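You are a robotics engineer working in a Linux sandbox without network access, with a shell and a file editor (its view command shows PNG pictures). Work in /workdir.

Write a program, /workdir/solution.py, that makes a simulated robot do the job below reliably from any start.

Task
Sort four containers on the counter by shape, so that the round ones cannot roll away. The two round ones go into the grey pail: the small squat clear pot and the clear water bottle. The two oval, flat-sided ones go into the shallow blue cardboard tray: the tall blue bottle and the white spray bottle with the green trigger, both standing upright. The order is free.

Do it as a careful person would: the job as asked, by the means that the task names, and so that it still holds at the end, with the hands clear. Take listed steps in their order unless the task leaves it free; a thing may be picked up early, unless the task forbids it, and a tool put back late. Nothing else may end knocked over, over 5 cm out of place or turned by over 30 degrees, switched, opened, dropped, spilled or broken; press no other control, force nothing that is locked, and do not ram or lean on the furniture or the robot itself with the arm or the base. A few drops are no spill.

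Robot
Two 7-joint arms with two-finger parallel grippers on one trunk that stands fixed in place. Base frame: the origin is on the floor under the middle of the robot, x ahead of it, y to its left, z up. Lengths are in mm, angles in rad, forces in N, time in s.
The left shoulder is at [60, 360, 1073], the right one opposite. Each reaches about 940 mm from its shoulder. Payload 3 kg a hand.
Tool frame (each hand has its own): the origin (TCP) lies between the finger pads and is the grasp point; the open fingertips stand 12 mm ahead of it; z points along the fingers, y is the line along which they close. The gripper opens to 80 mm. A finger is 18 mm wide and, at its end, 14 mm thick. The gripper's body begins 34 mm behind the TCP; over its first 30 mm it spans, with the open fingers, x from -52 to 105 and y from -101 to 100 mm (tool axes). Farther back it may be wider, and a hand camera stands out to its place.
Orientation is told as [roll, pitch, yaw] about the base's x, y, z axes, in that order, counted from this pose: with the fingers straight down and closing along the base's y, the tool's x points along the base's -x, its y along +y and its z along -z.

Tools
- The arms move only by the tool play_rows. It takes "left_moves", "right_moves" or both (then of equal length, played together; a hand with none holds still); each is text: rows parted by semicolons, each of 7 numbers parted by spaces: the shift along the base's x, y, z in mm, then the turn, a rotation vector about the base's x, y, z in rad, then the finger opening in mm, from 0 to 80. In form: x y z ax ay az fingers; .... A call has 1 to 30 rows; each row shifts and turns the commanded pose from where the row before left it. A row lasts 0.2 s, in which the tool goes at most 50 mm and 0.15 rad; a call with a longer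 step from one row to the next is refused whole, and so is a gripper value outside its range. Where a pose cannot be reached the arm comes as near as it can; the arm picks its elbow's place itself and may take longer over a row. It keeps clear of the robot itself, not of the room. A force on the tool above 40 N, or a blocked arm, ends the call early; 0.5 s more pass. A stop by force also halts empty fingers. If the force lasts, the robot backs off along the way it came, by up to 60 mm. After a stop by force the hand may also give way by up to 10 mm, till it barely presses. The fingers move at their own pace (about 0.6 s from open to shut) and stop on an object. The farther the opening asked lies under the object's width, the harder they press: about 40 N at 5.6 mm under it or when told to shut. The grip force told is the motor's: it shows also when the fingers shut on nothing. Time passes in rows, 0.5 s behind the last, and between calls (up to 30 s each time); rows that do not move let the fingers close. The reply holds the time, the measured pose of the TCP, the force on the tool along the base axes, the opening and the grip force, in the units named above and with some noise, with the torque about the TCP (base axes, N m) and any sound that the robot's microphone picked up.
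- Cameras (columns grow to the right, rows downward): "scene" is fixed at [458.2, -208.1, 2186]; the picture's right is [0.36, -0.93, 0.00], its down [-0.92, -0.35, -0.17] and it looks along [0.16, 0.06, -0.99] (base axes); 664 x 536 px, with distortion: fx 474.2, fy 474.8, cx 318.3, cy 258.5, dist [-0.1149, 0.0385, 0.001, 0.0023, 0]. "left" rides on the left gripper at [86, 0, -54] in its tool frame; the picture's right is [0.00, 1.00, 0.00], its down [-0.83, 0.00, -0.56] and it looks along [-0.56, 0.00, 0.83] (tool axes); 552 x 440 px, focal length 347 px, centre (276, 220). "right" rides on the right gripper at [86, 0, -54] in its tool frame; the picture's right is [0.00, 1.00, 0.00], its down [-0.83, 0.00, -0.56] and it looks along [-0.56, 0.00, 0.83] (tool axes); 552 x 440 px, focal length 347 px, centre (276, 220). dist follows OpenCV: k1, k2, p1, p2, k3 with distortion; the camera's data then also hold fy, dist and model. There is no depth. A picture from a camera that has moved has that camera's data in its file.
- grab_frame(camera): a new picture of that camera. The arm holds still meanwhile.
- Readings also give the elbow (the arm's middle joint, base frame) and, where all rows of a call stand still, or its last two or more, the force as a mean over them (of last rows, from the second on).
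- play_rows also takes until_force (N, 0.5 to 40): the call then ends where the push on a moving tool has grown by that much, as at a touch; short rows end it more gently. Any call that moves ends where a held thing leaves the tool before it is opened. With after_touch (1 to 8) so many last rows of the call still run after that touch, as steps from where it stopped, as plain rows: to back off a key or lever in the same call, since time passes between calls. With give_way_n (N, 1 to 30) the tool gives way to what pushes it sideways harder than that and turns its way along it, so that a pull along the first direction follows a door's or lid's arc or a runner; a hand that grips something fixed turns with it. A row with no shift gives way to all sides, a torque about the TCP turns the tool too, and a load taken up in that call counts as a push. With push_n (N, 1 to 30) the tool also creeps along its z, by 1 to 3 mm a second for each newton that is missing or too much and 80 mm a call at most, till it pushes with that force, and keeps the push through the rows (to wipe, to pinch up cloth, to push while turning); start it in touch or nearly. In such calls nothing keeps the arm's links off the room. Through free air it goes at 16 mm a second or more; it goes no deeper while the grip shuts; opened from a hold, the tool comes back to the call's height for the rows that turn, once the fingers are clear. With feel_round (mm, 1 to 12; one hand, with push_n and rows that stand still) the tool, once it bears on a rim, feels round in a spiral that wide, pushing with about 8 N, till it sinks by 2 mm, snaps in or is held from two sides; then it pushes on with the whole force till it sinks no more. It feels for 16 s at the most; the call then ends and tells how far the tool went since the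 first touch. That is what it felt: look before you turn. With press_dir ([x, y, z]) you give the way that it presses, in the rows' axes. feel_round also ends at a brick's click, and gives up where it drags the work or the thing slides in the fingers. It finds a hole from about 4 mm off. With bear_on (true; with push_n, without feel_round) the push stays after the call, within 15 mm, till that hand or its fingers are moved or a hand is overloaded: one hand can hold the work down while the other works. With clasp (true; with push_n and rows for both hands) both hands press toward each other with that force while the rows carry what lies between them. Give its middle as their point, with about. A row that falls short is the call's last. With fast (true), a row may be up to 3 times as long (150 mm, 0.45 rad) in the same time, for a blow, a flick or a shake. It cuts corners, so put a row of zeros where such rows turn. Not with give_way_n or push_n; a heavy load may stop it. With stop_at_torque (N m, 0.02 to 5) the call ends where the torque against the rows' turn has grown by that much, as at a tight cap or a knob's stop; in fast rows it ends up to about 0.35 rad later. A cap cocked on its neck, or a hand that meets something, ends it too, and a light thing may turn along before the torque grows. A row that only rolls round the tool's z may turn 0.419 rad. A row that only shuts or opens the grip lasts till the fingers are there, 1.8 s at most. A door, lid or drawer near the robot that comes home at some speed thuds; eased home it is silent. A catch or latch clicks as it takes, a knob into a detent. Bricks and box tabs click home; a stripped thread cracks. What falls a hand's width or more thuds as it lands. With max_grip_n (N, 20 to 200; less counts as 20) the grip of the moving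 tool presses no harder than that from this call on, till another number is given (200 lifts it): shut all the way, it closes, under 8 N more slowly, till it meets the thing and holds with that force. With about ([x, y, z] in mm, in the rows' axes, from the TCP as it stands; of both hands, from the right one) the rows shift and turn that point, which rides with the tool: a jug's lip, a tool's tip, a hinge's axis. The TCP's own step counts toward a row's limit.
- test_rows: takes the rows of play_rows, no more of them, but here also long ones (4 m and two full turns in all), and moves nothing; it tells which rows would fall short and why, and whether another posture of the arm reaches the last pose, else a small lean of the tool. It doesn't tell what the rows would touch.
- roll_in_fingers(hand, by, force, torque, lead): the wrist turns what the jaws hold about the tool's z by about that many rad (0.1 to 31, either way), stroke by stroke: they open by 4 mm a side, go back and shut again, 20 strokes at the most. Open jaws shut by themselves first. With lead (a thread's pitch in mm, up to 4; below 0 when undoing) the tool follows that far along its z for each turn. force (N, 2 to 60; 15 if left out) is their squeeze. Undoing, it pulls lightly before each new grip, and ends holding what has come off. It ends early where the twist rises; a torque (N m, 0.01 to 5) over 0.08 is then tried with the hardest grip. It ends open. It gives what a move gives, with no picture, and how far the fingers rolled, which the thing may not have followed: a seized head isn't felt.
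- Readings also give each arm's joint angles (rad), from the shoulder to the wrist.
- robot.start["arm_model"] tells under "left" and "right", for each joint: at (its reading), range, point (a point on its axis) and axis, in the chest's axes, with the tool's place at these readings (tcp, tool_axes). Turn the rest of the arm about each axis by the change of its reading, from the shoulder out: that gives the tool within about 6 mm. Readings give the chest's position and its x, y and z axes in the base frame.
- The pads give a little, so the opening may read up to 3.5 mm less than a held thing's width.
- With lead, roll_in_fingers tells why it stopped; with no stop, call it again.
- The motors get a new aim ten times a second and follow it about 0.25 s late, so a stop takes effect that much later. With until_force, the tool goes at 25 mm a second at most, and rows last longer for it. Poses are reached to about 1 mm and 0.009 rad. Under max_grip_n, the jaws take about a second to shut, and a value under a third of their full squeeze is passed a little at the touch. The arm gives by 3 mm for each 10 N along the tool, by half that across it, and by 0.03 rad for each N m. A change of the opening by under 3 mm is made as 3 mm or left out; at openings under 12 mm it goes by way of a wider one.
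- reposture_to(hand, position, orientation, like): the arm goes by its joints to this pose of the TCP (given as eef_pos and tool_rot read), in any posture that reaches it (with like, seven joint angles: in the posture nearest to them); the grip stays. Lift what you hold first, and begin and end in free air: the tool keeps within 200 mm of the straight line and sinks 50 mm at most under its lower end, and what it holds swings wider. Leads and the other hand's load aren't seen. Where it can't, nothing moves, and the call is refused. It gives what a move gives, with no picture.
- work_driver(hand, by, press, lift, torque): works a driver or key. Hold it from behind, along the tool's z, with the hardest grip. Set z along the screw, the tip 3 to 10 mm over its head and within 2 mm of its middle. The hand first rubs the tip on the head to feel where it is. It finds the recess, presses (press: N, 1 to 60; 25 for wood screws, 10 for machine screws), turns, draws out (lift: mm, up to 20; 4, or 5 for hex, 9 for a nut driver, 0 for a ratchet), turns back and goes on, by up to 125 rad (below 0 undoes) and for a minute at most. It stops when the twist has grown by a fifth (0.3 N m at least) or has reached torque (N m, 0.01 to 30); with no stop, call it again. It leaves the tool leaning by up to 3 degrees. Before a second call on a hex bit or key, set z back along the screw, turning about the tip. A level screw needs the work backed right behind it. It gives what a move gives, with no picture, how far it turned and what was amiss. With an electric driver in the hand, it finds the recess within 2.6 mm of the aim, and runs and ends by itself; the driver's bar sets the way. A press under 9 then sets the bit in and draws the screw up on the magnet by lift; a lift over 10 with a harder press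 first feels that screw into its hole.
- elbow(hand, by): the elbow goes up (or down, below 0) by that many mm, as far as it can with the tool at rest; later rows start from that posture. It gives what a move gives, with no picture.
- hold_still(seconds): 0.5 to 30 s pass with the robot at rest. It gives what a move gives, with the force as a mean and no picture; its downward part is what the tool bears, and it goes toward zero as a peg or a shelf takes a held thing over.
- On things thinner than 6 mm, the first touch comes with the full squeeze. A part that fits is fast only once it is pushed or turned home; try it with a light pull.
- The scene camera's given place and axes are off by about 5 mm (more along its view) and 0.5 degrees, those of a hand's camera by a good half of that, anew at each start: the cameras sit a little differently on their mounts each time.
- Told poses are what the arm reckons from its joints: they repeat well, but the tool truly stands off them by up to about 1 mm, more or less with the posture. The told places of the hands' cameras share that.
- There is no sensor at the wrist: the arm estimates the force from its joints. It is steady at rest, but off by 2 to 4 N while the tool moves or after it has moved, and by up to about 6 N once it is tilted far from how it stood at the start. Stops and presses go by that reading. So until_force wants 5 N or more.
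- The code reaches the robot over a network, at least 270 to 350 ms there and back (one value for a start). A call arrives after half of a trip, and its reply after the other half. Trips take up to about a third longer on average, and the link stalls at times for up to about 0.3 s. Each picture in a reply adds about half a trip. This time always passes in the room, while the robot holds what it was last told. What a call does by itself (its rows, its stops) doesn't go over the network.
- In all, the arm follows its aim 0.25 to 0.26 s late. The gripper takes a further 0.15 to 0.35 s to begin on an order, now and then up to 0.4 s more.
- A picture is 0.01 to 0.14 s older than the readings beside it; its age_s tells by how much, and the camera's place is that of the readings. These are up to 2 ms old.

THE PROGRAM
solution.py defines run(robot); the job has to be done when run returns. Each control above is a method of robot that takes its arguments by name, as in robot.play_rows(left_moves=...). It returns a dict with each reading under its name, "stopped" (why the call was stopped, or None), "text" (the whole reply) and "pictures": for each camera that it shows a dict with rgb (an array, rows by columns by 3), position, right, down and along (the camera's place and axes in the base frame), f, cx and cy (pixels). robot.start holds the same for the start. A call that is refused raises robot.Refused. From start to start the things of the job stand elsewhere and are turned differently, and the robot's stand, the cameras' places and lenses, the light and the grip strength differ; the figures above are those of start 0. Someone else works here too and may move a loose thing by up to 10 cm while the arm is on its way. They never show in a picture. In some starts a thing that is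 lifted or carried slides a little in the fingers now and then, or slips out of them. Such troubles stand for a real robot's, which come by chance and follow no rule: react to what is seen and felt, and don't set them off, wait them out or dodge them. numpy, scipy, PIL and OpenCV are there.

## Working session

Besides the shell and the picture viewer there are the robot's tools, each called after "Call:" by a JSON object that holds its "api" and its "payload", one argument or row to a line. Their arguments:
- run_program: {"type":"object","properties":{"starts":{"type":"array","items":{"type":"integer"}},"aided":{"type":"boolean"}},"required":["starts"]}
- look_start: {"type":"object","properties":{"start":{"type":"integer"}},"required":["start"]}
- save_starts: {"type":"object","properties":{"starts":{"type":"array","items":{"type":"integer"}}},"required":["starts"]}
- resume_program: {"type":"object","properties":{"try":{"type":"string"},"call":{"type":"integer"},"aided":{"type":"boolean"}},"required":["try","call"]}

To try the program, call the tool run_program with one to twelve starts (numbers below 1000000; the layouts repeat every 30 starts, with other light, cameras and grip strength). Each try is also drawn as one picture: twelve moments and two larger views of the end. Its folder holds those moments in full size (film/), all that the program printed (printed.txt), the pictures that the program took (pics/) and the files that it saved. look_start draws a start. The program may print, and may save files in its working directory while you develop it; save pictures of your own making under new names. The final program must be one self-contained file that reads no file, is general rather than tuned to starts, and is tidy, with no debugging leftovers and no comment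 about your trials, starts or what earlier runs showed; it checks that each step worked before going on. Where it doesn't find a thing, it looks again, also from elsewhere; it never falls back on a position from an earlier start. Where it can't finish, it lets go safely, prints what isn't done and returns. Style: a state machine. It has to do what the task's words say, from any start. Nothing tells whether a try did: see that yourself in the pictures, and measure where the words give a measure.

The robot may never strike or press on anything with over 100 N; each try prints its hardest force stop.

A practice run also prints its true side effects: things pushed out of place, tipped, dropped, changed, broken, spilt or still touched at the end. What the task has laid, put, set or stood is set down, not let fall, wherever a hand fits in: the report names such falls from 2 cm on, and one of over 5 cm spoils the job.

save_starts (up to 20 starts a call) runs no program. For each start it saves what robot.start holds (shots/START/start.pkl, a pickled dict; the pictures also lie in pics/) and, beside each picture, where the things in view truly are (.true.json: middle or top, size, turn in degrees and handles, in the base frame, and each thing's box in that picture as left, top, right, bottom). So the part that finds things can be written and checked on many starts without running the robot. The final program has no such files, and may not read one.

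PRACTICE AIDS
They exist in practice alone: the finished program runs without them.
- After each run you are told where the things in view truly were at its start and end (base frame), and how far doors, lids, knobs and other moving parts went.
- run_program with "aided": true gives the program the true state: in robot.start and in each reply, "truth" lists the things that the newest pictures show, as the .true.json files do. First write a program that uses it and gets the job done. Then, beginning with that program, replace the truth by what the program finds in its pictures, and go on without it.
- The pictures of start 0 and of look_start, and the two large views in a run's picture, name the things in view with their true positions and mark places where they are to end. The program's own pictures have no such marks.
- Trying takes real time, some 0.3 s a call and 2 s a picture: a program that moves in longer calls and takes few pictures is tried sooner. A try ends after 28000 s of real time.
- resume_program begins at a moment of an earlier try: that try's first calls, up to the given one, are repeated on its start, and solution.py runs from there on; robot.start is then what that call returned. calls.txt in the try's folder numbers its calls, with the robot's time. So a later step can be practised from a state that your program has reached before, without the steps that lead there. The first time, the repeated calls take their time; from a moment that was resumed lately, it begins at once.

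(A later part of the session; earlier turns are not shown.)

```bash
cd /workdir; cat src/00_head.py src/10_shapes.py src/20_vision.py
```

```text
"""Sort four containers by shape: the round ones into the pail, the oval ones into the tray.

Things are found by fitting their shapes to the pictures, moves are planned against those shapes,
and a state machine runs the job and checks every step. Lengths are in mm, angles in rad.
A tool pose is (x, y, z, yaw, pitch), so the fingers always close along a level line.
"""
import functools
import itertools
from collections import Counter
from dataclasses import dataclass, field, replace
from enum import Enum, auto

import cv2
import numpy as np
from scipy import ndimage
from scipy.spatial import cKDTree
from scipy.spatial.transform import Rotation

COUNTER = 915.0
PAIL_HEIGHT, PAIL_FLOOR, PAIL_FLOOR_RADIUS = 165.0, 4.0, 65.0
TRAY_SIZE, TRAY_FLOOR = np.array([408.0, 221.0, 70.0]), 37.0
OPEN = 80.0
UP = np.array([0.0, 0.0, 1.0])
FINGERS_DOWN = np.diag([-1.0, 1.0, -1.0])


def turn(axis, angle):
    """Rotation matrices about the base's x, y or z axis, one for each angle."""
    angle = np.asarray(angle, float)
    i, j = {'x': (1, 2), 'y': (2, 0), 'z': (0, 1)}[axis]
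    matrix = np.broadcast_to(np.eye(3), angle.shape + (3, 3)).copy()
    matrix[..., i, i] = matrix[..., j, j] = np.cos(angle)
    matrix[..., j, i] = np.sin(angle)
    matrix[..., i, j] = -np.sin(angle)
    return matrix


def tool_axes(pose):
    return turn('z', pose[..., 3]) @ turn('y', -pose[..., 4]) @ FINGERS_DOWN


def carried(points, pose):
    """Points of the tool frame in the base frame, for each pose."""
    return points @ np.swapaxes(tool_axes(pose), -1, -2) + pose[..., None, :3]


def shifted(pose, by):
    moved = np.array(pose, float)
    moved[..., :3] += by
    return moved


def unit(vector):
    return vector / np.linalg.norm(vector, axis=-1, keepdims=True)


def wrapped(angle, period=2 * np.pi):
    return (angle + period / 2) % period - period / 2


def combinations(*values):
    return np.array(list(itertools.product(*values)), float)


# ---------------------------------------------------------------- shapes

def ring(z, half_x, half_y=None, count=20):
    angle = np.arange(count) * 2 * np.pi / count
    return np.c_[half_x * np.cos(angle), (half_y or half_x) * np.sin(angle), np.full(count, z)]


def column(colour, *profile):
    """Convex slices of a body whose profile is given as (z, radius) or (z, half x, half y)."""
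    return [(colour, np.stack([ring(*low), ring(*high)]))
            for low, high in zip(profile, profile[1:])]


def plate(colour, thickness, *outline, y=0.0):
    """A flat convex part, given by its outline in x and z."""
    return [(colour, np.array([[(x, y + side * thickness / 2, z) for x, z in outline]
                               for side in (-1, 1)], float))]


def walls(colour, length, width, *heights):
    corners = np.array([(1, 1), (-1, 1), (-1, -1), (1, -1)]) * (length / 2, width / 2)
    return [(colour, np.array([np.c_[corners, np.full(4, z)] for z in heights]))]


def mantle(loops, spacing=4.0):
    """Points all over the mantle between two closed loops."""
    points = []
    for index in range(loops.shape[1]):
        corners = loops[:, [index - 1, index]]
        across = np.linalg.norm(corners[:, 1] - corners[:, 0], axis=1).max()
        along = np.linalg.norm(corners[1] - corners[0], axis=1).max()
        edges = np.linspace(corners[:, 0], corners[:, 1], int(across / spacing) + 1, endpoint=False)
        points.append(np.linspace(edges[:, 0], edges[:, 1], int(along / spacing) + 2).reshape(-1, 3))
    return np.vstack(points)


def thinned(points, spacing):
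    return points[np.unique(np.round(points / spacing), axis=0, return_index=True)[1]]


class Shape:
    """A rigid thing made of convex parts. Its origin is the middle of its foot."""

    def __init__(self, parts, hollow=False):
        self.parts = parts
        points = [mantle(loops) for _, loops in parts]
        if not hollow:
            top = parts[-1][1][1]
            points.append(mantle(np.stack([top, np.broadcast_to(top.mean(axis=0), top.shape)])))
        self.surface = thinned(np.vstack(points), 4.0)
        self.coarse = thinned(self.surface, 24.0)
        self.height, self.radius = self.surface[:, 2].max(), self.surface[:, 0].max()


POT, WATER, BLUE, SPRAY = 'clear pot', 'water bottle', 'blue bottle', 'spray bottle'
PAIL, TRAY, PADS, POT_IN_PAIL = 'pail', 'tray', 'finger pads', 'pot against the dark pail'
PAD = ((9, -4.2), (9, 10.5), (6, 12), (-6, 12), (-9, 10.5), (-9, -4.2))
SHAPES = {
    POT: Shape(column('clear', (0, 27), (18, 30)) + column('pale', (18, 33.3), (20, 33))),
    POT_IN_PAIL: Shape(column('lit', (0, 27), (18, 30)) + column('lit', (18, 33.3), (20, 33))),
    WATER: Shape(column('clear', (0, 32), (135, 32), (185, 15), (197.5, 14))
                 + column('blue', (197.5, 15.8), (214.5, 15.2))),
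    BLUE: Shape(column('blue', (0, 57, 33), (56, 57, 33), (94, 51, 29), (146, 58, 35), (172, 55, 33),
                       (198, 38, 28), (219, 23), (228, 23))
                + column('blue', (228, 24.2), (264.5, 24))),
    SPRAY: Shape(column('white', (0, 52, 31), (100, 56, 31), (148, 34, 22), (186, 14), (208, 13.5))
                 + column('green', (208, 15.8), (223.5, 15.2)) + column('green', (223.5, 10), (236, 9.5))
                 + plate('green', 13, (36, 242), (41, 243), (47, 222), (44, 199), (41, 199))
                 + plate('green', 15, (45, 253), (58, 252), (58, 265), (45, 265))
                 + plate('white', 25, (-36, 226), (-28, 224), (-16, 234), (-30, 259))
                 + plate('white', 24, (-16, 234), (12, 236), (44, 248), (44, 269), (-22, 264), (-30, 259))),
    PAIL: Shape(column('lining', (0, 66), (PAIL_HEIGHT, 81))
                + column('dark', (0, 70), (147, 82)) + column('dark', (147, 85), (PAIL_HEIGHT, 85.5)), hollow=True),
    TRAY: Shape(walls('navy', *TRAY_SIZE[:2], 0, TRAY_SIZE[2] - 2)
                + walls('brown', *TRAY_SIZE[:2], TRAY_SIZE[2] - 2, TRAY_SIZE[2]), hollow=True),
    PADS: Shape(plate('dark', 9, *PAD, y=44.5) + plate('dark', 9, *PAD, y=-44.5)),
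}
THINGS = (TRAY, PAIL, BLUE, SPRAY, WATER, POT)
CONTAINER = {BLUE: TRAY, SPRAY: TRAY, POT: PAIL, WATER: PAIL}


@dataclass(frozen=True, eq=False)
class Thing:
    """Where a shape is: its foot, its turn about the vertical, and how it rests."""
    name: str
    foot: np.ndarray
    yaw: float = 0.0
    rest: np.ndarray = field(default_factory=lambda: np.eye(3))

    @property
    def shape(self):
        return SHAPES[self.name]

    @property
    def axes(self):
        return turn('z', self.yaw) @ self.rest

    @property
    def upright(self):
        return self.rest[2, 2] > 0.95

    @property
    def directed(self):
        """Whether its turn about the vertical shows."""
        return self.name in (BLUE, SPRAY, TRAY) or not self.upright

    def to_base(self, points):
        return np.asarray(points, float) @ self.axes.T + self.foot

    def to_own(self, points):
        return (points - self.foot) @ self.axes


def is_inside(thing, container):
    middle = container.to_own(thing.to_base((0, 0, thing.shape.height / 3)))
    if container.name == PAIL:
        leaning = 0.15 * thing.shape.height
        return bool(np.hypot(*middle[:2]) < PAIL_FLOOR_RADIUS + leaning and middle[2] < PAIL_HEIGHT)
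    return bool((np.abs(middle[:2]) < TRAY_SIZE[:2] / 2 - 25).all())


# ---------------------------------------------------------------- seeing

# The colours that are told apart, and how much their edges count.
COLOURS = {'blue': 1.5, 'green': 4.0, 'brown': 1.0, 'dark': 1.0, 'white': 0.6, 'pale': 1.5, 'lit': 1.0}
SPECKLE, COUNTER_TINT = 18.0, np.array([0.04, 0.0, -0.06], np.float32)
BLACK = 8.0


def ramp(value, low, high):
    return np.clip((value - low) / (high - low), 0, 1)


def envelopes(light, width):
    """The picture without its bright spots, and without its dark spots, of up to this width."""
    spot = cv2.getStructuringElement(cv2.MORPH_ELLIPSE, (2 * int(width / 2) + 1,) * 2)
    return cv2.morphologyEx(light, cv2.MORPH_OPEN, spot), cv2.morphologyEx(light, cv2.MORPH_CLOSE, spot)


def colour_maps(logs, level, speckle):
    """How much each pixel looks like each of the COLOURS, given the counter's level and its speckles' size."""
    red, green, blue = np.moveaxis(logs - level, 2, 0)
    light, grey = (red + green + blue) / 3, ramp(np.ptp(logs, axis=2), 0.4, 0.25)
    cool = ramp(cv2.GaussianBlur(blue - red, (0, 0), 1.2), -0.02, 0.05)
    darkest, brightest = envelopes(light, speckle)
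    smooth = ramp(brightest - darkest, 0.4, 0.05)
    finely_darkest, finely_brightest = envelopes(light, speckle / 2)
    finely_smooth = ramp(finely_brightest - finely_darkest, 0.25, 0.03)
    maps = {'blue': 1.4 * ramp(blue - np.maximum(red, green), 0.16, 0.38),
            'green': 1.4 * ramp(green - red, 0.22, 0.55) * ramp(blue - green, 0.25, 0.13),
            'brown': 1.4 * ramp(red - blue, 0.18, 0.4) * ramp(red - blue, 1.05, 0.75),
            'dark': 3.4 * grey * ramp(brightest - 0.35 * smooth, 0.3, -0.9),
            'white': 5.0 * grey * ramp(finely_darkest + 0.2 * finely_smooth, -0.6, 0.8),
            'pale': 1.5 * grey * cool * ramp(darkest + 0.4 * smooth, -0.1, 0.5),
            'lit': 1.5 * light}
    return np.stack([maps[colour] for colour in COLOURS])


class View:
    """A picture from a hand's camera. Unless the camera's colour cast is given, it is taken from the counter."""

    def __init__(self, picture, cast=None):
        self.position = np.array(picture['position'], float)
        self.axes = np.array([picture[axis] for axis in ('right', 'down', 'along')], float)
        self.focal, self.centre = picture['f'], np.array([picture['cx'], picture['cy']])
        self.size = np.array(picture['rgb'].shape[1::-1])
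        pixels = np.moveaxis(np.mgrid[:self.size[1]:4, :self.size[0]:4][::-1], 0, -1) + 1.5
        self.rays = unit(np.dstack([pixels - self.centre, np.full(pixels.shape[:2], self.focal)])) @ self.axes
        self.free = np.ones(self.size[::-1], bool)

        logs = np.log(cv2.GaussianBlur(picture['rgb'].astype(np.float32), (0, 0), 0.7) + BLACK)
        ranges = (self.position[2] - COUNTER) / np.maximum(-self.rays[..., 2], 0.2)
        spots = self.position + self.rays * ranges[..., None]
        counter = (spots[..., 0] > 480) & (spots[..., 0] < 950) & (np.abs(spots[..., 1]) < 450)
        if cast is None:
            samples = logs[::4, ::4][counter]
            cast = np.median(samples - samples[:, 1:2], axis=0) - COUNTER_TINT
        self.cast = cast
        logs = np.minimum(logs - cast, np.log(255 + BLACK) - cast.max())

        samples = logs[::4, ::4]
        counter &= np.ptp(samples, axis=2) < 0.25
        if counter.sum() < 300:
            counter[:] = True
        counter &= samples[..., 1] > np.percentile(samples[counter, 1], 92) - 1.0
        speckle = np.clip(self.focal * SPECKLE / np.median(ranges[counter]), 6, 40)
        self.colours = colour_maps(logs, np.median(samples[counter], axis=0), speckle)

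    def hide(self, middles, radii):
        """Leave out the pixels that these spheres cover."""
        offsets = middles - self.position
        tangents = (offsets ** 2).sum(axis=1) - radii ** 2
        covered = (self.rays @ offsets[tangents > 0].T > np.sqrt(tangents[tangents > 0])).any(axis=-1)
        self.free = cv2.resize(covered.astype(np.uint8), self.size, interpolation=cv2.INTER_NEAREST) == 0

    def read(self, points, colours):
        """How much the picture shows these colours at these points; NaN where it does not show the points."""
        local = (points - self.position) @ self.axes.T
        flat = local[..., :2] * (self.focal / np.maximum(local[..., 2:], 1)) + self.centre
        inside = np.clip(flat, 0, self.size - 1)
        column, row = np.moveaxis(np.rint(inside).astype(int), -1, 0)
        shown = (flat == inside).all(axis=-1) & (local[..., 2] > 10) & self.free[row, column]
        return np.where(shown, self.colours[colours, row, column], np.nan)


class Cone:
    """The rays from a camera that meet a convex body."""

    def __init__(self, corners, camera):
        self.camera, self.offset = camera, corners.mean(axis=0) - camera
        rays = corners - camera
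        along = unit(unit(rays).mean(axis=0))
        side = unit(np.cross(along, (0.13, 0.31, 0.05)))
        flat = rays @ np.c_[side, np.cross(along, side)] / np.maximum(rays @ along, 1)[:, None]
        rim = rays[cv2.convexHull(flat.astype(np.float32), returnPoints=False)[:, 0]]
        self.rim = np.vstack([rim, rim[:1]])
        self.normals = unit(np.cross(self.rim[1:], rim))

    def covers(self, points):
        return ((points - self.camera) @ self.normals.T < 0).all(axis=1)

    def outline(self, spacing):
        """Evenly spaced points along the body's outline, and the outward direction at each."""
        lengths = np.linalg.norm(np.cross(self.rim[1:], unit(self.rim[:-1])), axis=1)
        run = np.r_[0, np.cumsum(lengths)]
        marks = np.arange(spacing / 2, run[-1], spacing)
        edge = np.searchsorted(run, marks) - 1
        share = ((marks - run[edge]) / lengths[edge])[:, None]
        return self.camera + self.rim[edge] * (1 - share) + self.rim[edge + 1] * share, self.normals[edge]


@functools.lru_cache(maxsize=64)
def cones(thing, view):
    return [Cone(thing.to_base(loops.reshape(-1, 3)), view.position) for _, loops in thing.shape.parts]


class Outline:
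    """The edges that a thing would show in a view, each with the colour on its inner side."""

    def __init__(self, thing, view, spacing, others=()):
        self.thing, self.view = thing, view
        parts = list(zip((colour for colour, _ in thing.shape.parts), cones(thing, view)))
        pieces = [(*cone.outline(spacing), index) for index, (colour, cone) in enumerate(parts) if colour in COLOURS]
        points, normals = (np.vstack([piece[i] for piece in pieces]) for i in (0, 1))
        owners = np.concatenate([np.full(len(piece[0]), piece[2]) for piece in pieces])
        names = np.array([colour for colour, _ in parts])[owners]
        ranges = np.array([np.linalg.norm(cone.offset) for _, cone in parts])
        hidden = np.zeros(len(points), bool)
        for index, (colour, cone) in enumerate(parts):
            in_front = (ranges[index] < ranges[owners]) & (colour != 'clear')
            hidden |= cone.covers(points + normals / 2) & ((names == colour) | in_front)
        for other in others:
            hidden |= self.behind(other, points)
        self.points, self.normals = points[~hidden], normals[~hidden]
        self.colours = np.array([list(COLOURS).index(name) for name in names[~hidden]], int)
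        self.weights = spacing * np.array(list(COLOURS.values()))[self.colours]
        self.sizes = self.weights * view.focal / np.linalg.norm(self.points - view.position, axis=1)

    def behind(self, other, points):
        camera = self.view.position
        covered = np.any([cone.covers(points) for cone in cones(other, self.view)], axis=0)
        if other.name not in CONTAINER and is_inside(self.thing, other):
            return covered & ~Cone(other.to_base(other.shape.parts[-1][1][1]), camera).covers(points)
        return covered & (np.hypot(*(points - camera).T[:2]) > np.hypot(*(other.foot - camera)[:2]))

    def edges(self, shifts, margin):
        """How well each edge shows (shift, edge) with the thing shifted; from -1 to 1, or NaN."""
        inner, outer = (self.view.read(self.points + side * self.normals + shifts[:, None], self.colours)
                        for side in (-0.8 * margin, 1.2 * margin))
        return np.clip(inner - outer, -1, 1)

    def profiles(self, offsets, widths):
        """How well each edge shows (offset, edge) at evenly spaced offsets outward; from -1 to 1, or NaN."""
        step = offsets[1] - offsets[0]
        counts = [round(width / step) for width in widths]
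        pad = max(counts)
        stations = offsets[0] + step * (np.arange(len(offsets) + 2 * pad - 1) - pad + 0.5)
        values = self.view.read(self.points + stations[:, None, None] * self.normals, self.colours)
        middle, steps = pad + np.arange(len(offsets)), []
        for count in counts:
            means = np.lib.stride_tricks.sliding_window_view(values, count, axis=0).mean(axis=-1)
            steps.append(np.clip(means[middle - count] - means[middle], -1, 1))
        return np.mean(steps, axis=0)


# ---------------------------------------------------------------- fitting

@dataclass(frozen=True)
class Fit:
    """A thing fitted to views: how much of its outline they show (in pixels) and the share that matches."""
    thing: Thing
    shown: float
    match: float
    score: float


def refine(thing, views, others, reach):
    """Move a thing till its outline lies best on the edges in the views.

    The reach is given along x, y and z, and for the turn about the vertical as the way of the thing's ends.
    """
    start, reach, lever = thing, np.array(reach, float), thing.shape.radius
    for spans in (reach, np.minimum(reach, 6), np.minimum(reach, 2.5)):
        moves = combinations(*(np.unique(np.linspace(-span, span, 1 + 2 * int(max(span / 3, 5)))) for span in spans))
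        span = spans.max()
        offsets = np.arange(-60, 61) * span / 40
        gain, total = np.zeros(len(moves)), 1.0
        for view in views:
            outline = Outline(thing, view, 4.0, others)
            profiles = outline.profiles(offsets, np.clip(span / np.array([4, 2]), (1.2, 3), (4, 8)))
            use = np.isfinite(profiles[60])
            turning = np.cross(outline.points - thing.foot, outline.normals)[:, 2] / lever
            index = np.rint(moves @ np.c_[outline.normals, turning][use].T * 40 / span).astype(int)
            profiles = np.maximum(np.nan_to_num(profiles[:, use], nan=0.3), -0.2)
            gain += np.take_along_axis(profiles, np.clip(index + 60, 0, 120), axis=0) @ outline.sizes[use]
            total += outline.sizes[use].sum()
        away = (moves + np.r_[thing.foot - start.foot, lever * (thing.yaw - start.yaw)]) / (reach + 1)
        best = moves[np.argmax(gain / total - 0.02 * (away ** 2).sum(axis=1))]
        thing = replace(thing, foot=thing.foot + best[:3], yaw=thing.yaw + best[3] / lever)
    return rated(thing, views, others)


def rated(thing, views, others):
    shown = matched = score = 0.0
    for view in views:
        outline = Outline(thing, view, 4.0, others)
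        edges = outline.profiles(np.arange(-2.0, 2.1), (4.0,)).max(axis=0)
        use = np.isfinite(edges)
        edges = np.maximum(edges[use], 0)
        shown, matched = shown + outline.sizes[use].sum(), matched + outline.sizes[use] @ edges
        score += outline.weights[use] @ (edges - 0.35)
    return Fit(thing, shown, matched / max(shown, 1), score)


class Camera:
    """A hand's camera. It sits a little off its told place, which the open finger pads in its pictures reveal."""

    def __init__(self):
        self.errors, self.cast = [], None

    def view(self, picture, tcp, axes, opening, spheres):
        view = View(picture, self.cast)
        self.cast = view.cast
        if opening > OPEN - 1:
            pads = refine(Thing(PADS, tcp, 0.0, axes), [view], (), (10, 10, 10, 0))
            if pads.match > 0.6:
                self.errors.append((tcp - pads.thing.foot) @ axes)
        if self.errors:
            view.position += axes @ np.median(self.errors, axis=0)
        view.hide(*spheres)
        return view
```

```bash
cd /workdir; cat src/25_scene.py src/30_arm.py src/50_hand.py
```

```text
# ---------------------------------------------------------------- the scene

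@dataclass(frozen=True)
class Search:
    """How a thing is searched for: how coarsely, in which turns, and what score proves it."""
    grain: float
    yaws: tuple
    proof: float


SEARCHES = {TRAY: Search(20, tuple(np.arange(16) * np.pi / 16), 300), PAIL: Search(14, (0.0,), 200),
            BLUE: Search(11, tuple(np.arange(3) * np.pi / 3), 400),
            SPRAY: Search(7, tuple(np.arange(8) * np.pi / 4), 300),
            WATER: Search(6, (0.0,), 110), POT: Search(7, (0.0,), 180),
            POT_IN_PAIL: Search(7, tuple(np.arange(12) * np.pi / 6), 50)}
TILE = 120.0
TILES = combinations((480, 720, 960), np.arange(-620, 341, 2 * TILE), (COUNTER,))
ON_EDGE = turn('y', np.radians(79))


def proposals(template, views, feet):
    """The scores of a thing's rough outline at a square grid of feet, and the thing there, for the peaks."""
    grain, scores = SEARCHES[template.name].grain, np.zeros(len(feet))
    for view in views:
        outline = Outline(template, view, 2.0 * grain)
        edges = outline.edges(feet - template.foot, grain)
        scores += np.nan_to_num(np.maximum(edges, -0.2) - 0.25) @ outline.weights
    peaks = ndimage.maximum_filter(scores.reshape(round(len(feet) ** 0.5), -1), 5).ravel() == scores
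    return [(scores[index], replace(template, foot=feet[index])) for index in np.flatnonzero(peaks & (scores > 0))]


def best_fit(found, views, others, count):
    """Refine the best few proposals and keep the best fit among them."""
    fits = []
    for _, thing in sorted(found, key=lambda proposal: -proposal[0])[:count]:
        reach = 1.5 * SEARCHES[thing.name].grain + 3
        fits.append(refine(thing, views, others, (reach, reach, 0, 2 * reach * thing.directed)))
    return max(fits, key=lambda fit: fit.score * (fit.match > 0.45), default=Fit(None, 0, 0, 0))


class Scene:
    """What is known about the things on the counter."""

    def __init__(self):
        self.things = {}

    def others(self, name):
        return [thing for other, thing in self.things.items() if other != name]

    def is_in(self, thing, container):
        return container in self.things and is_inside(thing, self.things[container])

    def is_sorted(self, name):
        thing = self.things.get(name)
        return (thing is not None and self.is_in(thing, CONTAINER[name])
                and (thing.upright or CONTAINER[name] == PAIL))

    def ground(self, name, feet):
        """These feet at the height of the counter or of the tray's floor."""
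        heights = np.full(len(feet), COUNTER)
        if name in CONTAINER and TRAY in self.things:
            heights += TRAY_FLOOR * (np.abs(self.things[TRAY].to_own(feet)[:, :2]) < TRAY_SIZE[:2] / 2).all(axis=1)
        return np.c_[feet[:, :2], heights]

    def resting(self, thing):
        """A thing once it has been let go."""
        if self.is_in(thing, PAIL):
            return thing if thing.name == WATER else replace(thing, foot=np.r_[thing.foot[:2], COUNTER + PAIL_FLOOR])
        return replace(thing, foot=self.ground(thing.name, thing.foot[None])[0])

    def place(self, thing):
        """Note where a thing is; the pot goes along with the pail."""
        if thing.name == PAIL and self.is_sorted(POT):
            pot = self.things[POT]
            self.things[POT] = replace(pot, foot=pot.foot + thing.foot - self.things[PAIL].foot)
        self.things[thing.name] = thing

    def search(self, name, views, tiles):
        """The best fit of a standing thing within these tiles."""
        steps = np.linspace(-TILE, TILE, 1 + 2 * int(TILE / SEARCHES[name].grain / 1.5))
        grid = combinations(steps, steps, (0,))
        found = [proposal for tile in self.ground(name, tiles) for yaw in SEARCHES[name].yaws
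                 for proposal in proposals(Thing(name, tile, yaw), views, self.ground(name, tile + grid))]
        return best_fit(found, views, self.others(name), 4 if len(tiles) == 1 else 10)

    def follow(self, name, views, reach=12.0, rise=0.0, slack=0.0):
        """Look for a known thing at its place and round it; tells whether it was seen.

        A change of less than the slack is left out, since views from afar do not measure it.
        """
        known, search = self.things[name], SEARCHES[name]
        here = refine(known, views, self.others(name), (reach, reach, rise, reach * known.directed))
        if here.match < 0.8 or here.shown < 150 or name == TRAY:
            near = self.search(name, views, known.foot[None])
            if near.match > 0.6 and near.score > max(search.proof / 2, 1.25 * here.score):
                here = near
        if here.match < 0.45 or here.shown < 60:
            return False
        if np.abs(here.thing.to_base(known.shape.coarse) - known.to_base(known.shape.coarse)).max() > slack:
            self.place(here.thing)
        return True

    def take_stock(self, views):
        """Confirm every thing or find it anew. Returns the names of those that were not seen."""
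        missing = set()
        for name in THINGS:
            if name in self.things and (name == POT and self.is_sorted(POT) or self.follow(name, views, slack=12.0)):
                continue
            fit = self.search(name, views, TILES)
            if fit.match > 0.45 and fit.score > SEARCHES[name].proof:
                self.place(fit.thing)
            else:
                missing.add(name)
        return missing

    def find_pot_in_pail(self, view):
        """Look for the pot on the pail's floor, flat or on edge; tells whether it was seen."""
        search, steps = SEARCHES[POT_IN_PAIL], np.arange(-48, 49, 8)
        feet = self.things[PAIL].foot + combinations(steps, steps, (PAIL_FLOOR,))
        flat = Thing(POT_IN_PAIL, feet.mean(axis=0))
        found = proposals(flat, [view], feet)
        for yaw in search.yaws:
            found += proposals(Thing(POT_IN_PAIL, flat.foot + 27 * UP, yaw, ON_EDGE), [view], feet + 27 * UP)
        fit = best_fit(found, [view], self.others(POT), 10)
        seen = fit.match > 0.6 and fit.score > search.proof and self.is_in(fit.thing, PAIL)
        if seen:
            self.place(replace(fit.thing, name=POT))
        return seen


def measure_slide(view, expected):
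    """How far below its expected place a held thing hangs; zero if it shows about as well at that place."""
    held = refine(expected, [view], (), (4, 4, 4, 0))
    slid = refine(replace(expected, foot=expected.foot - 15 * UP), [view], (), (4, 4, 36, 0))
    return expected.foot[2] - slid.thing.foot[2] if slid.match > held.match + 0.12 else 0.0


# ---------------------------------------------------------------- arms

CARRY_HEIGHT = 40.0


def hand_spheres(opening):
    """Spheres (x, y, z, radius) in the tool frame that cover the hand and its camera."""
    spheres = [(x, y, -45, 11) for x in (-11, 11) for y in np.linspace(-90, 90, 13)]
    spheres += [(0, y, -62, 25) for y in np.linspace(-78, 78, 5)]
    spheres += [(0, y, -85, 31) for y in np.linspace(-72, 72, 5)]
    spheres += [(-42, 0, -66, 24), (89, 0, -68, 23), (55, 0, -88, 10),
                (0, 0, -135, 48), (0, 0, -180, 48), (0, 0, -225, 50)]
    for side in (-1, 1):
        spheres += [(0, side * (opening / 2 + out), z, radius)
                    for out, z, radius in ((8, 2, 9), (12, -14, 11), (17, -27, 12))]
        spheres.append((0, side * 65, -135, 33))
    return np.array(spheres, float)


# (back along the forearm, inward along the wrist's axis, radius)
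FOREARM_SPHERES = np.array([(0, -5, 53), (0, 40, 53), (0, 80, 53), (85, 85, 42), (165, 65, 48),
                            (240, 0, 60), (310, 0, 60), (384, 0, 65)], float)


class Arm:
    """Kinematics of one arm, for many postures at once."""

    def __init__(self, side, start):
        model = start['arm_model'][side]
        chest, frame = np.array(start['chest position']), np.array(start['chest axes'])
        self.side, self.sign = side, 1 if side == 'left' else -1
        self.zero = np.array(model['at'])
        self.low, self.high = np.array(model['range']).T
        self.points = np.array(model['point']) @ frame + chest
        self.axes = unit(np.array(model['axis']) @ frame)
        self.tcp = np.array(model['tcp']) @ frame + chest
        self.tool = (np.array(model['tool_axes']) @ frame).T
        self.cross = np.cross(np.eye(3), self.axes[:, None])
        self.shoulder = self.points[0]
        self.home = np.array([430.0, self.sign * 400.0, 1380.0, -0.7 if side == 'left' else 0.2, 0.15])

    def forward(self, joints):
        """The TCP, the tool's axes, and each joint's point and axis."""
        rotation, shift = np.broadcast_to(np.eye(3), (len(joints), 3, 3)), 0.0
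        points, axes = [], []
        for point, axis, cross, angle in zip(self.points, self.axes, self.cross, (joints - self.zero).T):
            points.append(rotation @ point + shift)
            axes.append(rotation @ axis)
            angle = angle[:, None, None]
            rotation = rotation @ (np.eye(3) + np.sin(angle) * cross + (1 - np.cos(angle)) * (cross @ cross))
            shift = points[-1] - rotation @ point
        return rotation @ self.tcp + shift, rotation @ self.tool, np.stack(points, 1), np.stack(axes, 1)

    def follow(self, joints, paths):
        """Follow paths (path, step, pose) with the least joint motion.

        Returns the joints at every step and each path's room to the limits of reach, in rad.
        """
        joints = np.broadcast_to(joints, (len(paths), 7))
        lever, course, worst = 200.0, [], 0.0
        for poses in np.swapaxes(paths, 0, 1):
            aim = tool_axes(poses)
            for _ in range(3):
                tcp, tool, points, axes = self.forward(joints)
                twist = np.cross(tool, aim, axis=1).sum(axis=2) / 2
                error = np.c_[poses[:, :3] - tcp, lever * twist]
                jacobian = np.concatenate([np.cross(axes, tcp[:, None] - points), lever * axes], axis=2)
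                normal = np.swapaxes(jacobian, 1, 2) @ jacobian + 25.0 * np.eye(6)
                step = (jacobian @ np.linalg.solve(normal, error[..., None]))[..., 0]
                joints = joints + np.clip(step, -0.4, 0.4)
            worst = np.maximum(worst, np.linalg.norm(error, axis=1))
            course.append(joints)
        course = np.stack(course, 1)
        low = np.maximum(self.low, [-9, -9, -9, 0.47, -9, -0.3, -9])
        high = np.minimum(self.high, [9, 9, 9, 2.9, 9, 2.9, 9])
        room = np.minimum(course - low, high - course).min(axis=(1, 2))
        return course, np.where(worst < 2.0, room, -1.0)

    def spheres(self, joints, opening):
        """Middles (posture, sphere, xyz) and radii of spheres that cover hand and forearm."""
        tcp, tool, points, axes = self.forward(joints)
        hand = hand_spheres(opening)
        wrist, back, across = points[:, 5], axes[:, 4], -self.sign * axes[:, 5]
        back = back * np.sign(((points[:, 3] - wrist) * back).sum(axis=1, keepdims=True))
        forearm = wrist[:, None] + FOREARM_SPHERES[:, :2] @ np.stack([back, across], 1)
        middles = np.concatenate([hand[:, :3] @ np.swapaxes(tool, 1, 2) + tcp[:, None], forearm], axis=1)
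        return middles, np.r_[hand[:, 3], FOREARM_SPHERES[:, 2]]

    def heading(self, point):
        """Direction from the shoulder to a point."""
        return np.arctan2(point[..., 1] - self.shoulder[1], point[..., 0] - self.shoulder[0])

    def drawn_in(self, poses):
        """The poses, moved level toward the shoulder as far as it takes to reach them with ease."""
        poses = np.array(poses, float)
        fingers = tool_axes(poses)[..., 2]
        for _ in range(4):
            flange = poses[..., :3] - 207 * fingers - self.shoulder
            aside = unit(flange - fingers * (flange * fingers).sum(axis=-1, keepdims=True))
            excess = np.linalg.norm(flange - 88 * aside, axis=-1, keepdims=True) - 700
            poses[..., :2] -= np.maximum(excess, 0) * unit(flange[..., :2])
        return poses

    def backing_off(self, grasps, level):
        """The two poses by which the hand leaves a grasp, level at first if asked: just clear of it, and hovering."""
        fingers = tool_axes(grasps)[..., 2]
        back = unit(UP * 0.6 - fingers)
        clear, hover = (-50 * fingers * (1, 1, 0), 130 * back + 35 * UP) if level else (35 * back, 95 * back)
        return shifted(grasps, clear), self.drawn_in(shifted(grasps, hover))

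    def lifting(self, grasp):
        """The two poses by which the hand lifts a thing: just off its ground, and high enough to carry it."""
        return shifted(grasp, CARRY_HEIGHT / 3 * UP), self.drawn_in(shifted(grasp, CARRY_HEIGHT * UP))

    def yaws(self, point, step):
        """The tool yaws that the last joint allows above a point."""
        return self.heading(point) - self.sign * np.arange(-1.95, 3.5, step)


# ---------------------------------------------------------------- hands

FREE_STEP, LOADED_STEP, CLOSE_STEP, TOUCH_STEP = 40.0, 20.0, 10.0, 3.0
TOUCH_FORCE, BUMP_FORCE = 5.0, 8.0


class Hand:
    """One arm of the robot with its gripper and camera."""

    def __init__(self, robot, side):
        self.robot, self.side, self.arm, self.camera = robot, side, Arm(side, robot.start), Camera()
        self.readings, self.last_yaw, self.asked_opening = robot.start, 0.0, OPEN

    def reading(self, name):
        return np.array(self.readings[f'{self.side}_{name}'])

    @property
    def joints(self):
        return self.reading('joint angles')

    @property
    def opening(self):
        return float(self.reading('opening'))

    @property
    def axes(self):
        return Rotation.from_euler('xyz', self.reading('tool_rot')).as_matrix() @ FINGERS_DOWN

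    @property
    def pose(self):
        across, fingers = self.axes.T[1:]
        yaw = self.last_yaw + wrapped(np.arctan2(-across[0], across[1]) - self.last_yaw)
        ahead, _, up = turn('z', -yaw) @ fingers
        return np.array([*self.reading('eef_pos'), yaw, np.arctan2(ahead, -up)])

    def play(self, rows, **options):
        text = ';'.join(' '.join(f'{value:.4f}' for value in (*row, self.asked_opening)) for row in rows)
        self.readings = self.robot.play_rows(**{f'{self.side}_moves': text}, **options)

    def move(self, waypoints, step=FREE_STEP, **options):
        """Go through the waypoints in straight legs. Tells whether the hand got to the last one."""
        poses = sampled(chained(self.pose, *waypoints), step, min(step / 300, 0.11))[0]
        for part in np.array_split(poses, (len(poses) + 29) // 30):
            places = np.vstack([self.reading('eef_pos'), part[:, :3]])
            axes = np.concatenate([self.axes[None], tool_axes(part)])
            turns = Rotation.from_matrix(axes[1:] @ np.swapaxes(axes[:-1], 1, 2)).as_rotvec()
            self.play(np.c_[np.diff(places, axis=0), turns], **options)
            stopped = self.readings['stopped']
            self.last_yaw = part[len(part) // 2 if stopped else -1, 3]
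            if stopped:
                return False
        return self.is_at(poses[-1], 12.0)

    def is_at(self, pose, tolerance):
        return bool(np.linalg.norm((self.pose - pose) * (1, 1, 1, 100, 100)) < tolerance)

    def set_fingers(self, opening, **options):
        if opening != self.asked_opening:
            self.asked_opening = opening
            self.play([np.zeros(6)], **options)

    def look(self, other):
        """A new view from this hand's camera, without what this hand and the other arm cover."""
        picture = self.robot.grab_frame(camera=self.side)['pictures'][self.side]
        own = hand_spheres(self.opening)
        middles, radii = other.arm.spheres(other.joints[None], other.opening)
        spheres = np.vstack([carried(own[:, :3], self.pose), middles[0]]), np.r_[own[:, 3] + 2, radii + 8]
        return self.camera.view(picture, self.pose[:3], self.axes, self.opening, spheres)

    def holds(self, grip):
        return self.asked_opening == 0 and -7 < self.opening - grip.width < 5
```

```bash
cd /workdir; cat src/40_plan.py
```

```text
# ---------------------------------------------------------------- planning

AMPLE_GAP, LEAST_GAP = 45.0, 5.0
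AMPLE_JOINT_ROOM, LEAST_JOINT_ROOM = 0.45, 0.06
PITCHES = np.radians([0, 8, -8, 16, -16, 25, -25, 35, -35, 45, -45, 55, -55, 65, -65])
OVER_RIM, POT_OFFSET, BOTTLE_OFFSET = 30.0, 29.0, 36.0
PAD_MIDDLE = 4.0
CLEARING = 'clearing'


@dataclass(frozen=True)
class Grip:
    """A way to grip a thing: where, how wide it is there, how hard, and how far the fingers open before and after."""
    heights: tuple
    width: float
    force: float
    opening: float = OPEN
    release: float = OPEN
    flat: bool = False      # the part is not round, so the fingers must close across it
    overhung: bool = False  # the fingers must come and go level


SPRAY_HEAD = Grip((245, 251, 258), 24, 60, flat=True)
SPRAY_NECK = Grip((188, 193), 30, 60, opening=44, release=44, overhung=True)
GRIPS = {POT: [Grip((17, 22), 64, 20, release=73)], WATER: [Grip((203, 209), 31.5, 40)],
         BLUE: [Grip((241, 250), 49, 60)], SPRAY: [SPRAY_HEAD, SPRAY_NECK]}


def sampled(waypoints, step=30.0, turn_step=0.2):
    """Evenly spaced poses along straight legs; waypoints is (path, waypoint, pose)."""
    legs = []
    for begin, end in itertools.pairwise(np.swapaxes(waypoints, 0, 1)):
        change = end - begin
        steps = max(np.linalg.norm(change[:, :3], axis=1).max() / step,
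                    np.linalg.norm(change[:, 3:], axis=1).max() / turn_step)
        legs.append(np.linspace(begin, end, int(steps) + 2, axis=1)[:, 1:])
    return np.concatenate(legs, axis=1)


def chained(*poses):
    """Waypoints (path, waypoint, pose) from single poses and arrays of poses."""
    return np.stack(np.broadcast_arrays(*map(np.atleast_2d, poses)), axis=1)


class Obstacles:
    def __init__(self, things):
        surfaces = [thing.to_base(thing.shape.surface) for thing in things]
        self.tree = cKDTree(np.vstack(surfaces + [np.zeros((1, 3))]))

    def gap(self, middles, radii):
        """Each path's least gap to the things, for spheres given as (path, step, sphere, xyz)."""
        radii = np.broadcast_to(radii, middles.shape[2])
        gaps = np.full(len(middles), AMPLE_GAP)
        for radius in np.unique(radii):
            distance = self.tree.query(middles[:, :, radii == radius],
                                       distance_upper_bound=radius + AMPLE_GAP)[0]
            gaps = np.minimum(gaps, distance.min(axis=(1, 2)) - radius)
        return gaps


def gap_cost(gap, least=LEAST_GAP):
    return np.where(gap < least, np.inf, 150 * (1 - gap / AMPLE_GAP) ** 2)


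@dataclass(frozen=True)
class Hold:
    """A thing as it was when the tool at this pose gripped it."""
    thing: Thing
    pose: np.ndarray
    grip: Grip

    def in_tool(self, points):
        return (self.thing.to_base(points) - self.pose[:3]) @ tool_axes(self.pose)

    def at(self, pose):
        """The thing when the tool is at another pose."""
        axes = tool_axes(pose) @ tool_axes(self.pose).T @ self.thing.axes
        yaw = self.thing.yaw + pose[3] - self.pose[3]
        return Thing(self.thing.name, carried(self.in_tool([(0, 0, 0)]), pose)[0], yaw, turn('z', -yaw) @ axes)

    def poses_for(self, feet, yaws):
        """The tool poses with these yaws that bring the thing's foot to these places."""
        poses = np.c_[np.zeros((len(yaws), 3)), yaws, np.full(len(yaws), self.pose[4])]
        return shifted(poses, feet - carried(self.in_tool([(0, 0, 0)]), poses)[:, 0])


@dataclass(frozen=True)
class Option:
    """A checked move: its waypoints, what it costs and the posture in which it ends."""
    cost: float
    waypoints: np.ndarray
    joints: np.ndarray

    @property
    def end(self):
        return self.waypoints[-1]

    def shifted(self, by):
        return replace(self, waypoints=shifted(self.waypoints, by))


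@dataclass(frozen=True)
class Pick:
    cost: float
    grip: Grip
    route: Option
    approach: Option


def by_cost(options):
    return sorted(options, key=lambda option: option.cost)


class Planner:
    """Plans one arm's moves among the things that stand on the counter."""

    def __init__(self, arm, things, clearings=None):
        self.arm, self.things, self.clearings = arm, things, clearings
        self.known_obstacles = {}

    def obstacles(self, without=None, only=None):
        names = tuple(name for name in self.things if name != without and only in (None, name))
        if names not in self.known_obstacles:
            self.known_obstacles[names] = Obstacles([self.things[name] for name in names])
        return self.known_obstacles[names]

    def assess(self, joints, waypoints, costs, target=None, opening=OPEN, step=30.0):
        """The feasible ones among paths, as options. The hand may pass close to the target."""
        course, room = self.arm.follow(joints, sampled(waypoints, step))
        keep = np.flatnonzero((room > LEAST_JOINT_ROOM) & np.isfinite(costs))
        if not len(keep):
            return []
        middles, radii = self.arm.spheres(course[keep].reshape(-1, 7), opening)
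        middles = middles.reshape(len(keep), -1, len(radii), 3)
        costs = costs[keep] + 120 * (1 - np.minimum(room[keep] / AMPLE_JOINT_ROOM, 1)) ** 2
        costs += gap_cost(self.obstacles(without=target).gap(middles, radii))
        costs[(middles[..., 2] - 1.3 * radii).min(axis=(1, 2)) < COUNTER + 1] = np.inf
        if target in self.things:
            gap = self.obstacles(only=target).gap(middles, radii)
            costs += np.where(gap < 2.5, np.inf, 10 * np.maximum(6 - gap, 0))
        return by_cost(Option(cost, waypoints[index], course[index, -1])
                       for index, cost in zip(keep, costs) if np.isfinite(cost))

    def assess_afar(self, joints, pose, waypoints, costs, **how):
        """As assess, for short paths that begin away from the present pose."""
        course, _ = self.arm.follow(joints, sampled(chained(pose, waypoints[:, 0]), 80.0, 0.4))
        options = self.assess(course[:, -1], np.hstack([waypoints[:, :1], waypoints]), costs, **how)
        return [replace(option, waypoints=option.waypoints[1:]) for option in options]

    def load_costs(self, waypoints, hold):
        """What it costs that a held thing passes near the others on these paths."""
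        load = carried(hold.in_tool(hold.thing.shape.coarse), sampled(waypoints))
        return gap_cost(self.obstacles(without=hold.thing.name).gap(load, 5.0))

    def route(self, joints, begin, end, hold=None):
        """The cheapest free path between two poses, or None. A load stays low and over the counter."""
        if hold is None:
            heights = np.array([0, 1130, 1200, 1270, 1340])
            places = np.array([end[:2], (begin[:2] + end[:2]) / 2])
        else:
            heights = COUNTER + begin[2] - hold.at(begin).foot[2] + CARRY_HEIGHT + np.array([0, 55, 150, 260])
            feet = np.array([thing.foot[:2] for thing in self.things.values()] + [begin[:2], end[:2]])
            low = np.maximum(feet.min(axis=0), np.minimum(begin[:2], end[:2]) - (300, 100))
            high = np.minimum(feet.max(axis=0), np.maximum(begin[:2], end[:2]) + (100, 100))
            places = np.vstack([end[:2], combinations(*map(np.arange, low, high + 1, (40, 50)))])
        choice = combinations(range(len(places)), heights, (0, 1))
        places, heights, via_risen = places[choice[:, 0].astype(int)], choice[:, 1], choice[:, 2]
        before, after = (np.linalg.norm(places - pose[:2], axis=1) + 1 for pose in (begin, end))
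        via = begin + (end - begin) * (before / (before + after))[:, None]
        via[:, :2], via[:, 2] = places, np.maximum(heights, min(begin[2], end[2]))
        first = shifted(np.broadcast_to(begin, via.shape), np.outer(np.maximum(via[:, 2] - begin[2], 0), UP))
        second = shifted(via, np.outer(via_risen * np.maximum(end[2] - via[:, 2], 0), UP))
        waypoints = chained(begin, *map(self.arm.drawn_in, (first, via, second)), end)
        lengths = np.linalg.norm(np.diff(waypoints[..., :3], axis=1), axis=2)
        costs = 0.25 * lengths.sum(axis=1)
        if hold is not None:
            middle_heights = (waypoints[:, 1:, 2] + waypoints[:, :-1, 2]) / 2 - heights.min()
            costs += 0.15 * (lengths * np.clip(middle_heights / 50, 0, 2)).sum(axis=1)

        best = []
        target, opening = (None, OPEN) if hold is None else (hold.thing.name, 50.0)
        order = np.argsort(costs)
        for batch in np.array_split(order, len(order) // 40 + 1):
            if best and best[0].cost < costs[batch[0]] + 15:
                break
            if hold is not None:
                costs[batch] += self.load_costs(waypoints[batch], hold)
                batch = batch[costs[batch] < (best[0].cost if best else np.inf)]
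            if len(batch):
                best = by_cost(best + self.without(target).assess(joints, waypoints[batch], costs[batch],
                                                                  opening=opening))
        return best[0] if best else None

    def without(self, name):
        others = {key: thing for key, thing in self.things.items() if key != name}
        planner = Planner(self.arm, others, self.clearings)
        planner.known_obstacles = self.known_obstacles
        return planner

    def grasps(self, thing, grip):
        """Poses for a grip, and their costs."""
        yaws, along = self.arm.yaws(thing.foot, np.radians(15)), (0,)
        if grip.flat:
            skews = combinations(np.pi * np.arange(-2, 3), np.radians([0, 12, -12, 24, -24, 35, -35]))
            options = wrapped(thing.yaw) + skews.sum(axis=1)
            yaws, along = options[np.abs(options - yaws.mean()) < np.ptp(yaws) / 2], (0, 12, 24)
        x, z, yaw, pitch = combinations(along, grip.heights, yaws, PITCHES).T
        skew = wrapped(yaw - thing.yaw, np.pi) * grip.flat
        aside = yaw - self.arm.heading(thing.foot)
        costs = (2.5 * x + 2 * (z - z.min()) + 90 * np.abs(skew) + 6 * np.abs(aside)
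                 + 25 * np.abs(pitch) * (1 + np.abs(np.sin(aside)))
                 + 200 * np.maximum(-np.sin(pitch) * np.cos(aside), 0))
        poses = np.c_[thing.to_base(np.c_[x, 0 * x, z]), yaw, pitch]
        return shifted(poses, -PAD_MIDDLE * tool_axes(poses)[..., 2] * (1, 1, 0)), costs

    def approaches(self, joints, pose, name, grip):
        """Options from a hover pose in to a grasp of the thing."""
        grasps, costs = self.grasps(self.things[name], grip)
        waypoints = chained(*self.arm.backing_off(grasps, grip.overhung)[::-1], grasps)
        return self.assess_afar(joints, pose, waypoints, costs, target=name, opening=grip.opening, step=15.0)

    def tray_spots(self, name):
        """Places along the tray's middle: first the far end, then well apart from what stands there."""
        tray = self.things[TRAY]
        spots = tray.to_base(combinations(np.arange(-120, 121, 20), (0,), (TRAY_FLOOR,)))
        for other, thing in self.things.items():
            if other != name and other in CONTAINER and is_inside(thing, tray):
                apart = np.linalg.norm(spots - thing.foot, axis=1)
                return spots, np.where(apart < 130, np.inf, np.maximum(190 - apart, 0))
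        farness = np.linalg.norm(spots - self.arm.shoulder, axis=1)
        return spots, 0.6 * np.abs(farness - farness.max() + 25)

    def pail_spots(self):
        """Places for the water bottle: along the wall across from the pot, or else on top of the pot."""
        pail, pot = self.things[PAIL], self.things.get(POT)
        floor = pail.foot + PAIL_FLOOR * UP
        if pot is None or not is_inside(pot, pail):
            return floor[None], np.zeros(1)
        spots = floor + ring(0, BOTTLE_OFFSET, count=36)
        outline = pot.to_base(pot.shape.surface)[:, :2]
        overlap = 32 - np.linalg.norm(spots[:, None, :2] - outline, axis=2).min(axis=1)
        if pot.upright and overlap.min() > 5:
            return pot.to_base([(0, 0, pot.shape.height)]), np.zeros(1)
        return spots[[overlap.argmin()]], np.zeros(1)

    def placements(self, hold, goal):
        """Feet, tool yaws and costs for letting the held thing go, and the height of the goal's rim."""
        name = hold.thing.name
        if goal == CLEARING:
            spots = self.clearings
            costs, rim = 0.3 * np.linalg.norm(spots[:, :2] - self.things[CONTAINER[name]].foot[:2], axis=1), 10
        elif goal == TRAY:
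            (spots, costs), rim = self.tray_spots(name), TRAY_SIZE[2]
        elif name == WATER:
            (spots, costs), rim = self.pail_spots(), PAIL_HEIGHT
        else:
            # The hand does not fit into the pail: the pot goes as deep as the hand allows, to one side.
            yaws = self.arm.yaws(self.things[PAIL].foot, np.radians(15))
            yaw, offset, depth = combinations(yaws, (POT_OFFSET, -POT_OFFSET, 0), np.arange(51, -12, -3)).T
            feet = np.c_[offset * np.cos(yaw), offset * np.sin(yaw), PAIL_HEIGHT - depth]
            return self.things[PAIL].foot + feet, yaw, 2 * (51 - depth) + 40 * (offset == 0), PAIL_HEIGHT
        index, yaw = combinations(range(len(spots)), self.arm.yaws(spots.mean(axis=0), np.radians(15))).T
        return spots[index.astype(int)], yaw, costs[index.astype(int)], rim

    def descents(self, joints, pose, hold, goal):
        """Options from above the goal down to where the held thing is let go."""
        name = hold.thing.name
        if goal == CLEARING and not len(self.clearings):
            return []
        feet, yaws, costs, rim = self.placements(hold, goal)
        places = hold.poses_for(feet, yaws)
        above = shifted(places, np.outer(COUNTER + rim + OVER_RIM - feet[:, 2], UP))
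        return self.without(name).assess_afar(
            joints, pose, chained(above, places), costs + 15 * np.abs(yaws - pose[3]), step=15.0,
            target=PAIL if name == POT else None, opening=hold.grip.release)

    def straight_down(self, joints, pose, hold):
        """The descent that sets a held thing on the counter right below it, or None."""
        waypoints = chained(pose, shifted(pose, (COUNTER - hold.at(pose).foot[2]) * UP))
        options = self.without(hold.thing.name).assess(joints, waypoints, self.load_costs(waypoints, hold))
        return options[0] if options else None

    def delivery(self, joints, pose, hold, goal):
        """The route and the descent that bring a held thing to its goal, or None."""
        for descent in self.descents(joints, pose, hold, goal)[:4]:
            route = self.route(joints, pose, descent.waypoints[0], hold)
            if route:
                return route, descent
        return None

    def pick(self, joints, pose, name, goal):
        """A way to fetch a thing such that it can be brought to its goal, by the first grip that has one; or None."""
        return next(filter(None, (self.pick_by(grip, joints, pose, name, goal) for grip in GRIPS[name])), None)

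    def pick_by(self, grip, joints, pose, name, goal):
        candidates, pitches = [], set()
        for approach in self.approaches(joints, pose, name, grip):
            grasp = approach.end
            if grasp[4] in pitches or (candidates and approach.cost > min(c[0] for c in candidates) + 20):
                continue
            pitches.add(grasp[4])
            hold = hold_after(self.things[name], grasp, grip)
            descents = self.descents(approach.joints, grasp, hold, goal)
            if descents:
                candidates.append((approach.cost + descents[0].cost, approach, hold))
        for cost, approach, hold in sorted(candidates, key=lambda candidate: candidate[0]):
            route = self.route(joints, pose, approach.waypoints[0])
            if route and self.delivery(approach.joints, self.arm.lifting(approach.end)[-1], hold, goal):
                return Pick(cost, grip, route, approach)
        return None


def hold_after(thing, grasp, grip):
    """The hold once the jaws have shut, which turns a flat part into line."""
    skew = wrapped(grasp[3] - thing.yaw, np.pi) * grip.flat
    foot = grasp[:3] + turn('z', skew) @ (thing.foot - grasp[:3])
    return Hold(replace(thing, foot=foot, yaw=thing.yaw + skew), grasp, grip)
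```

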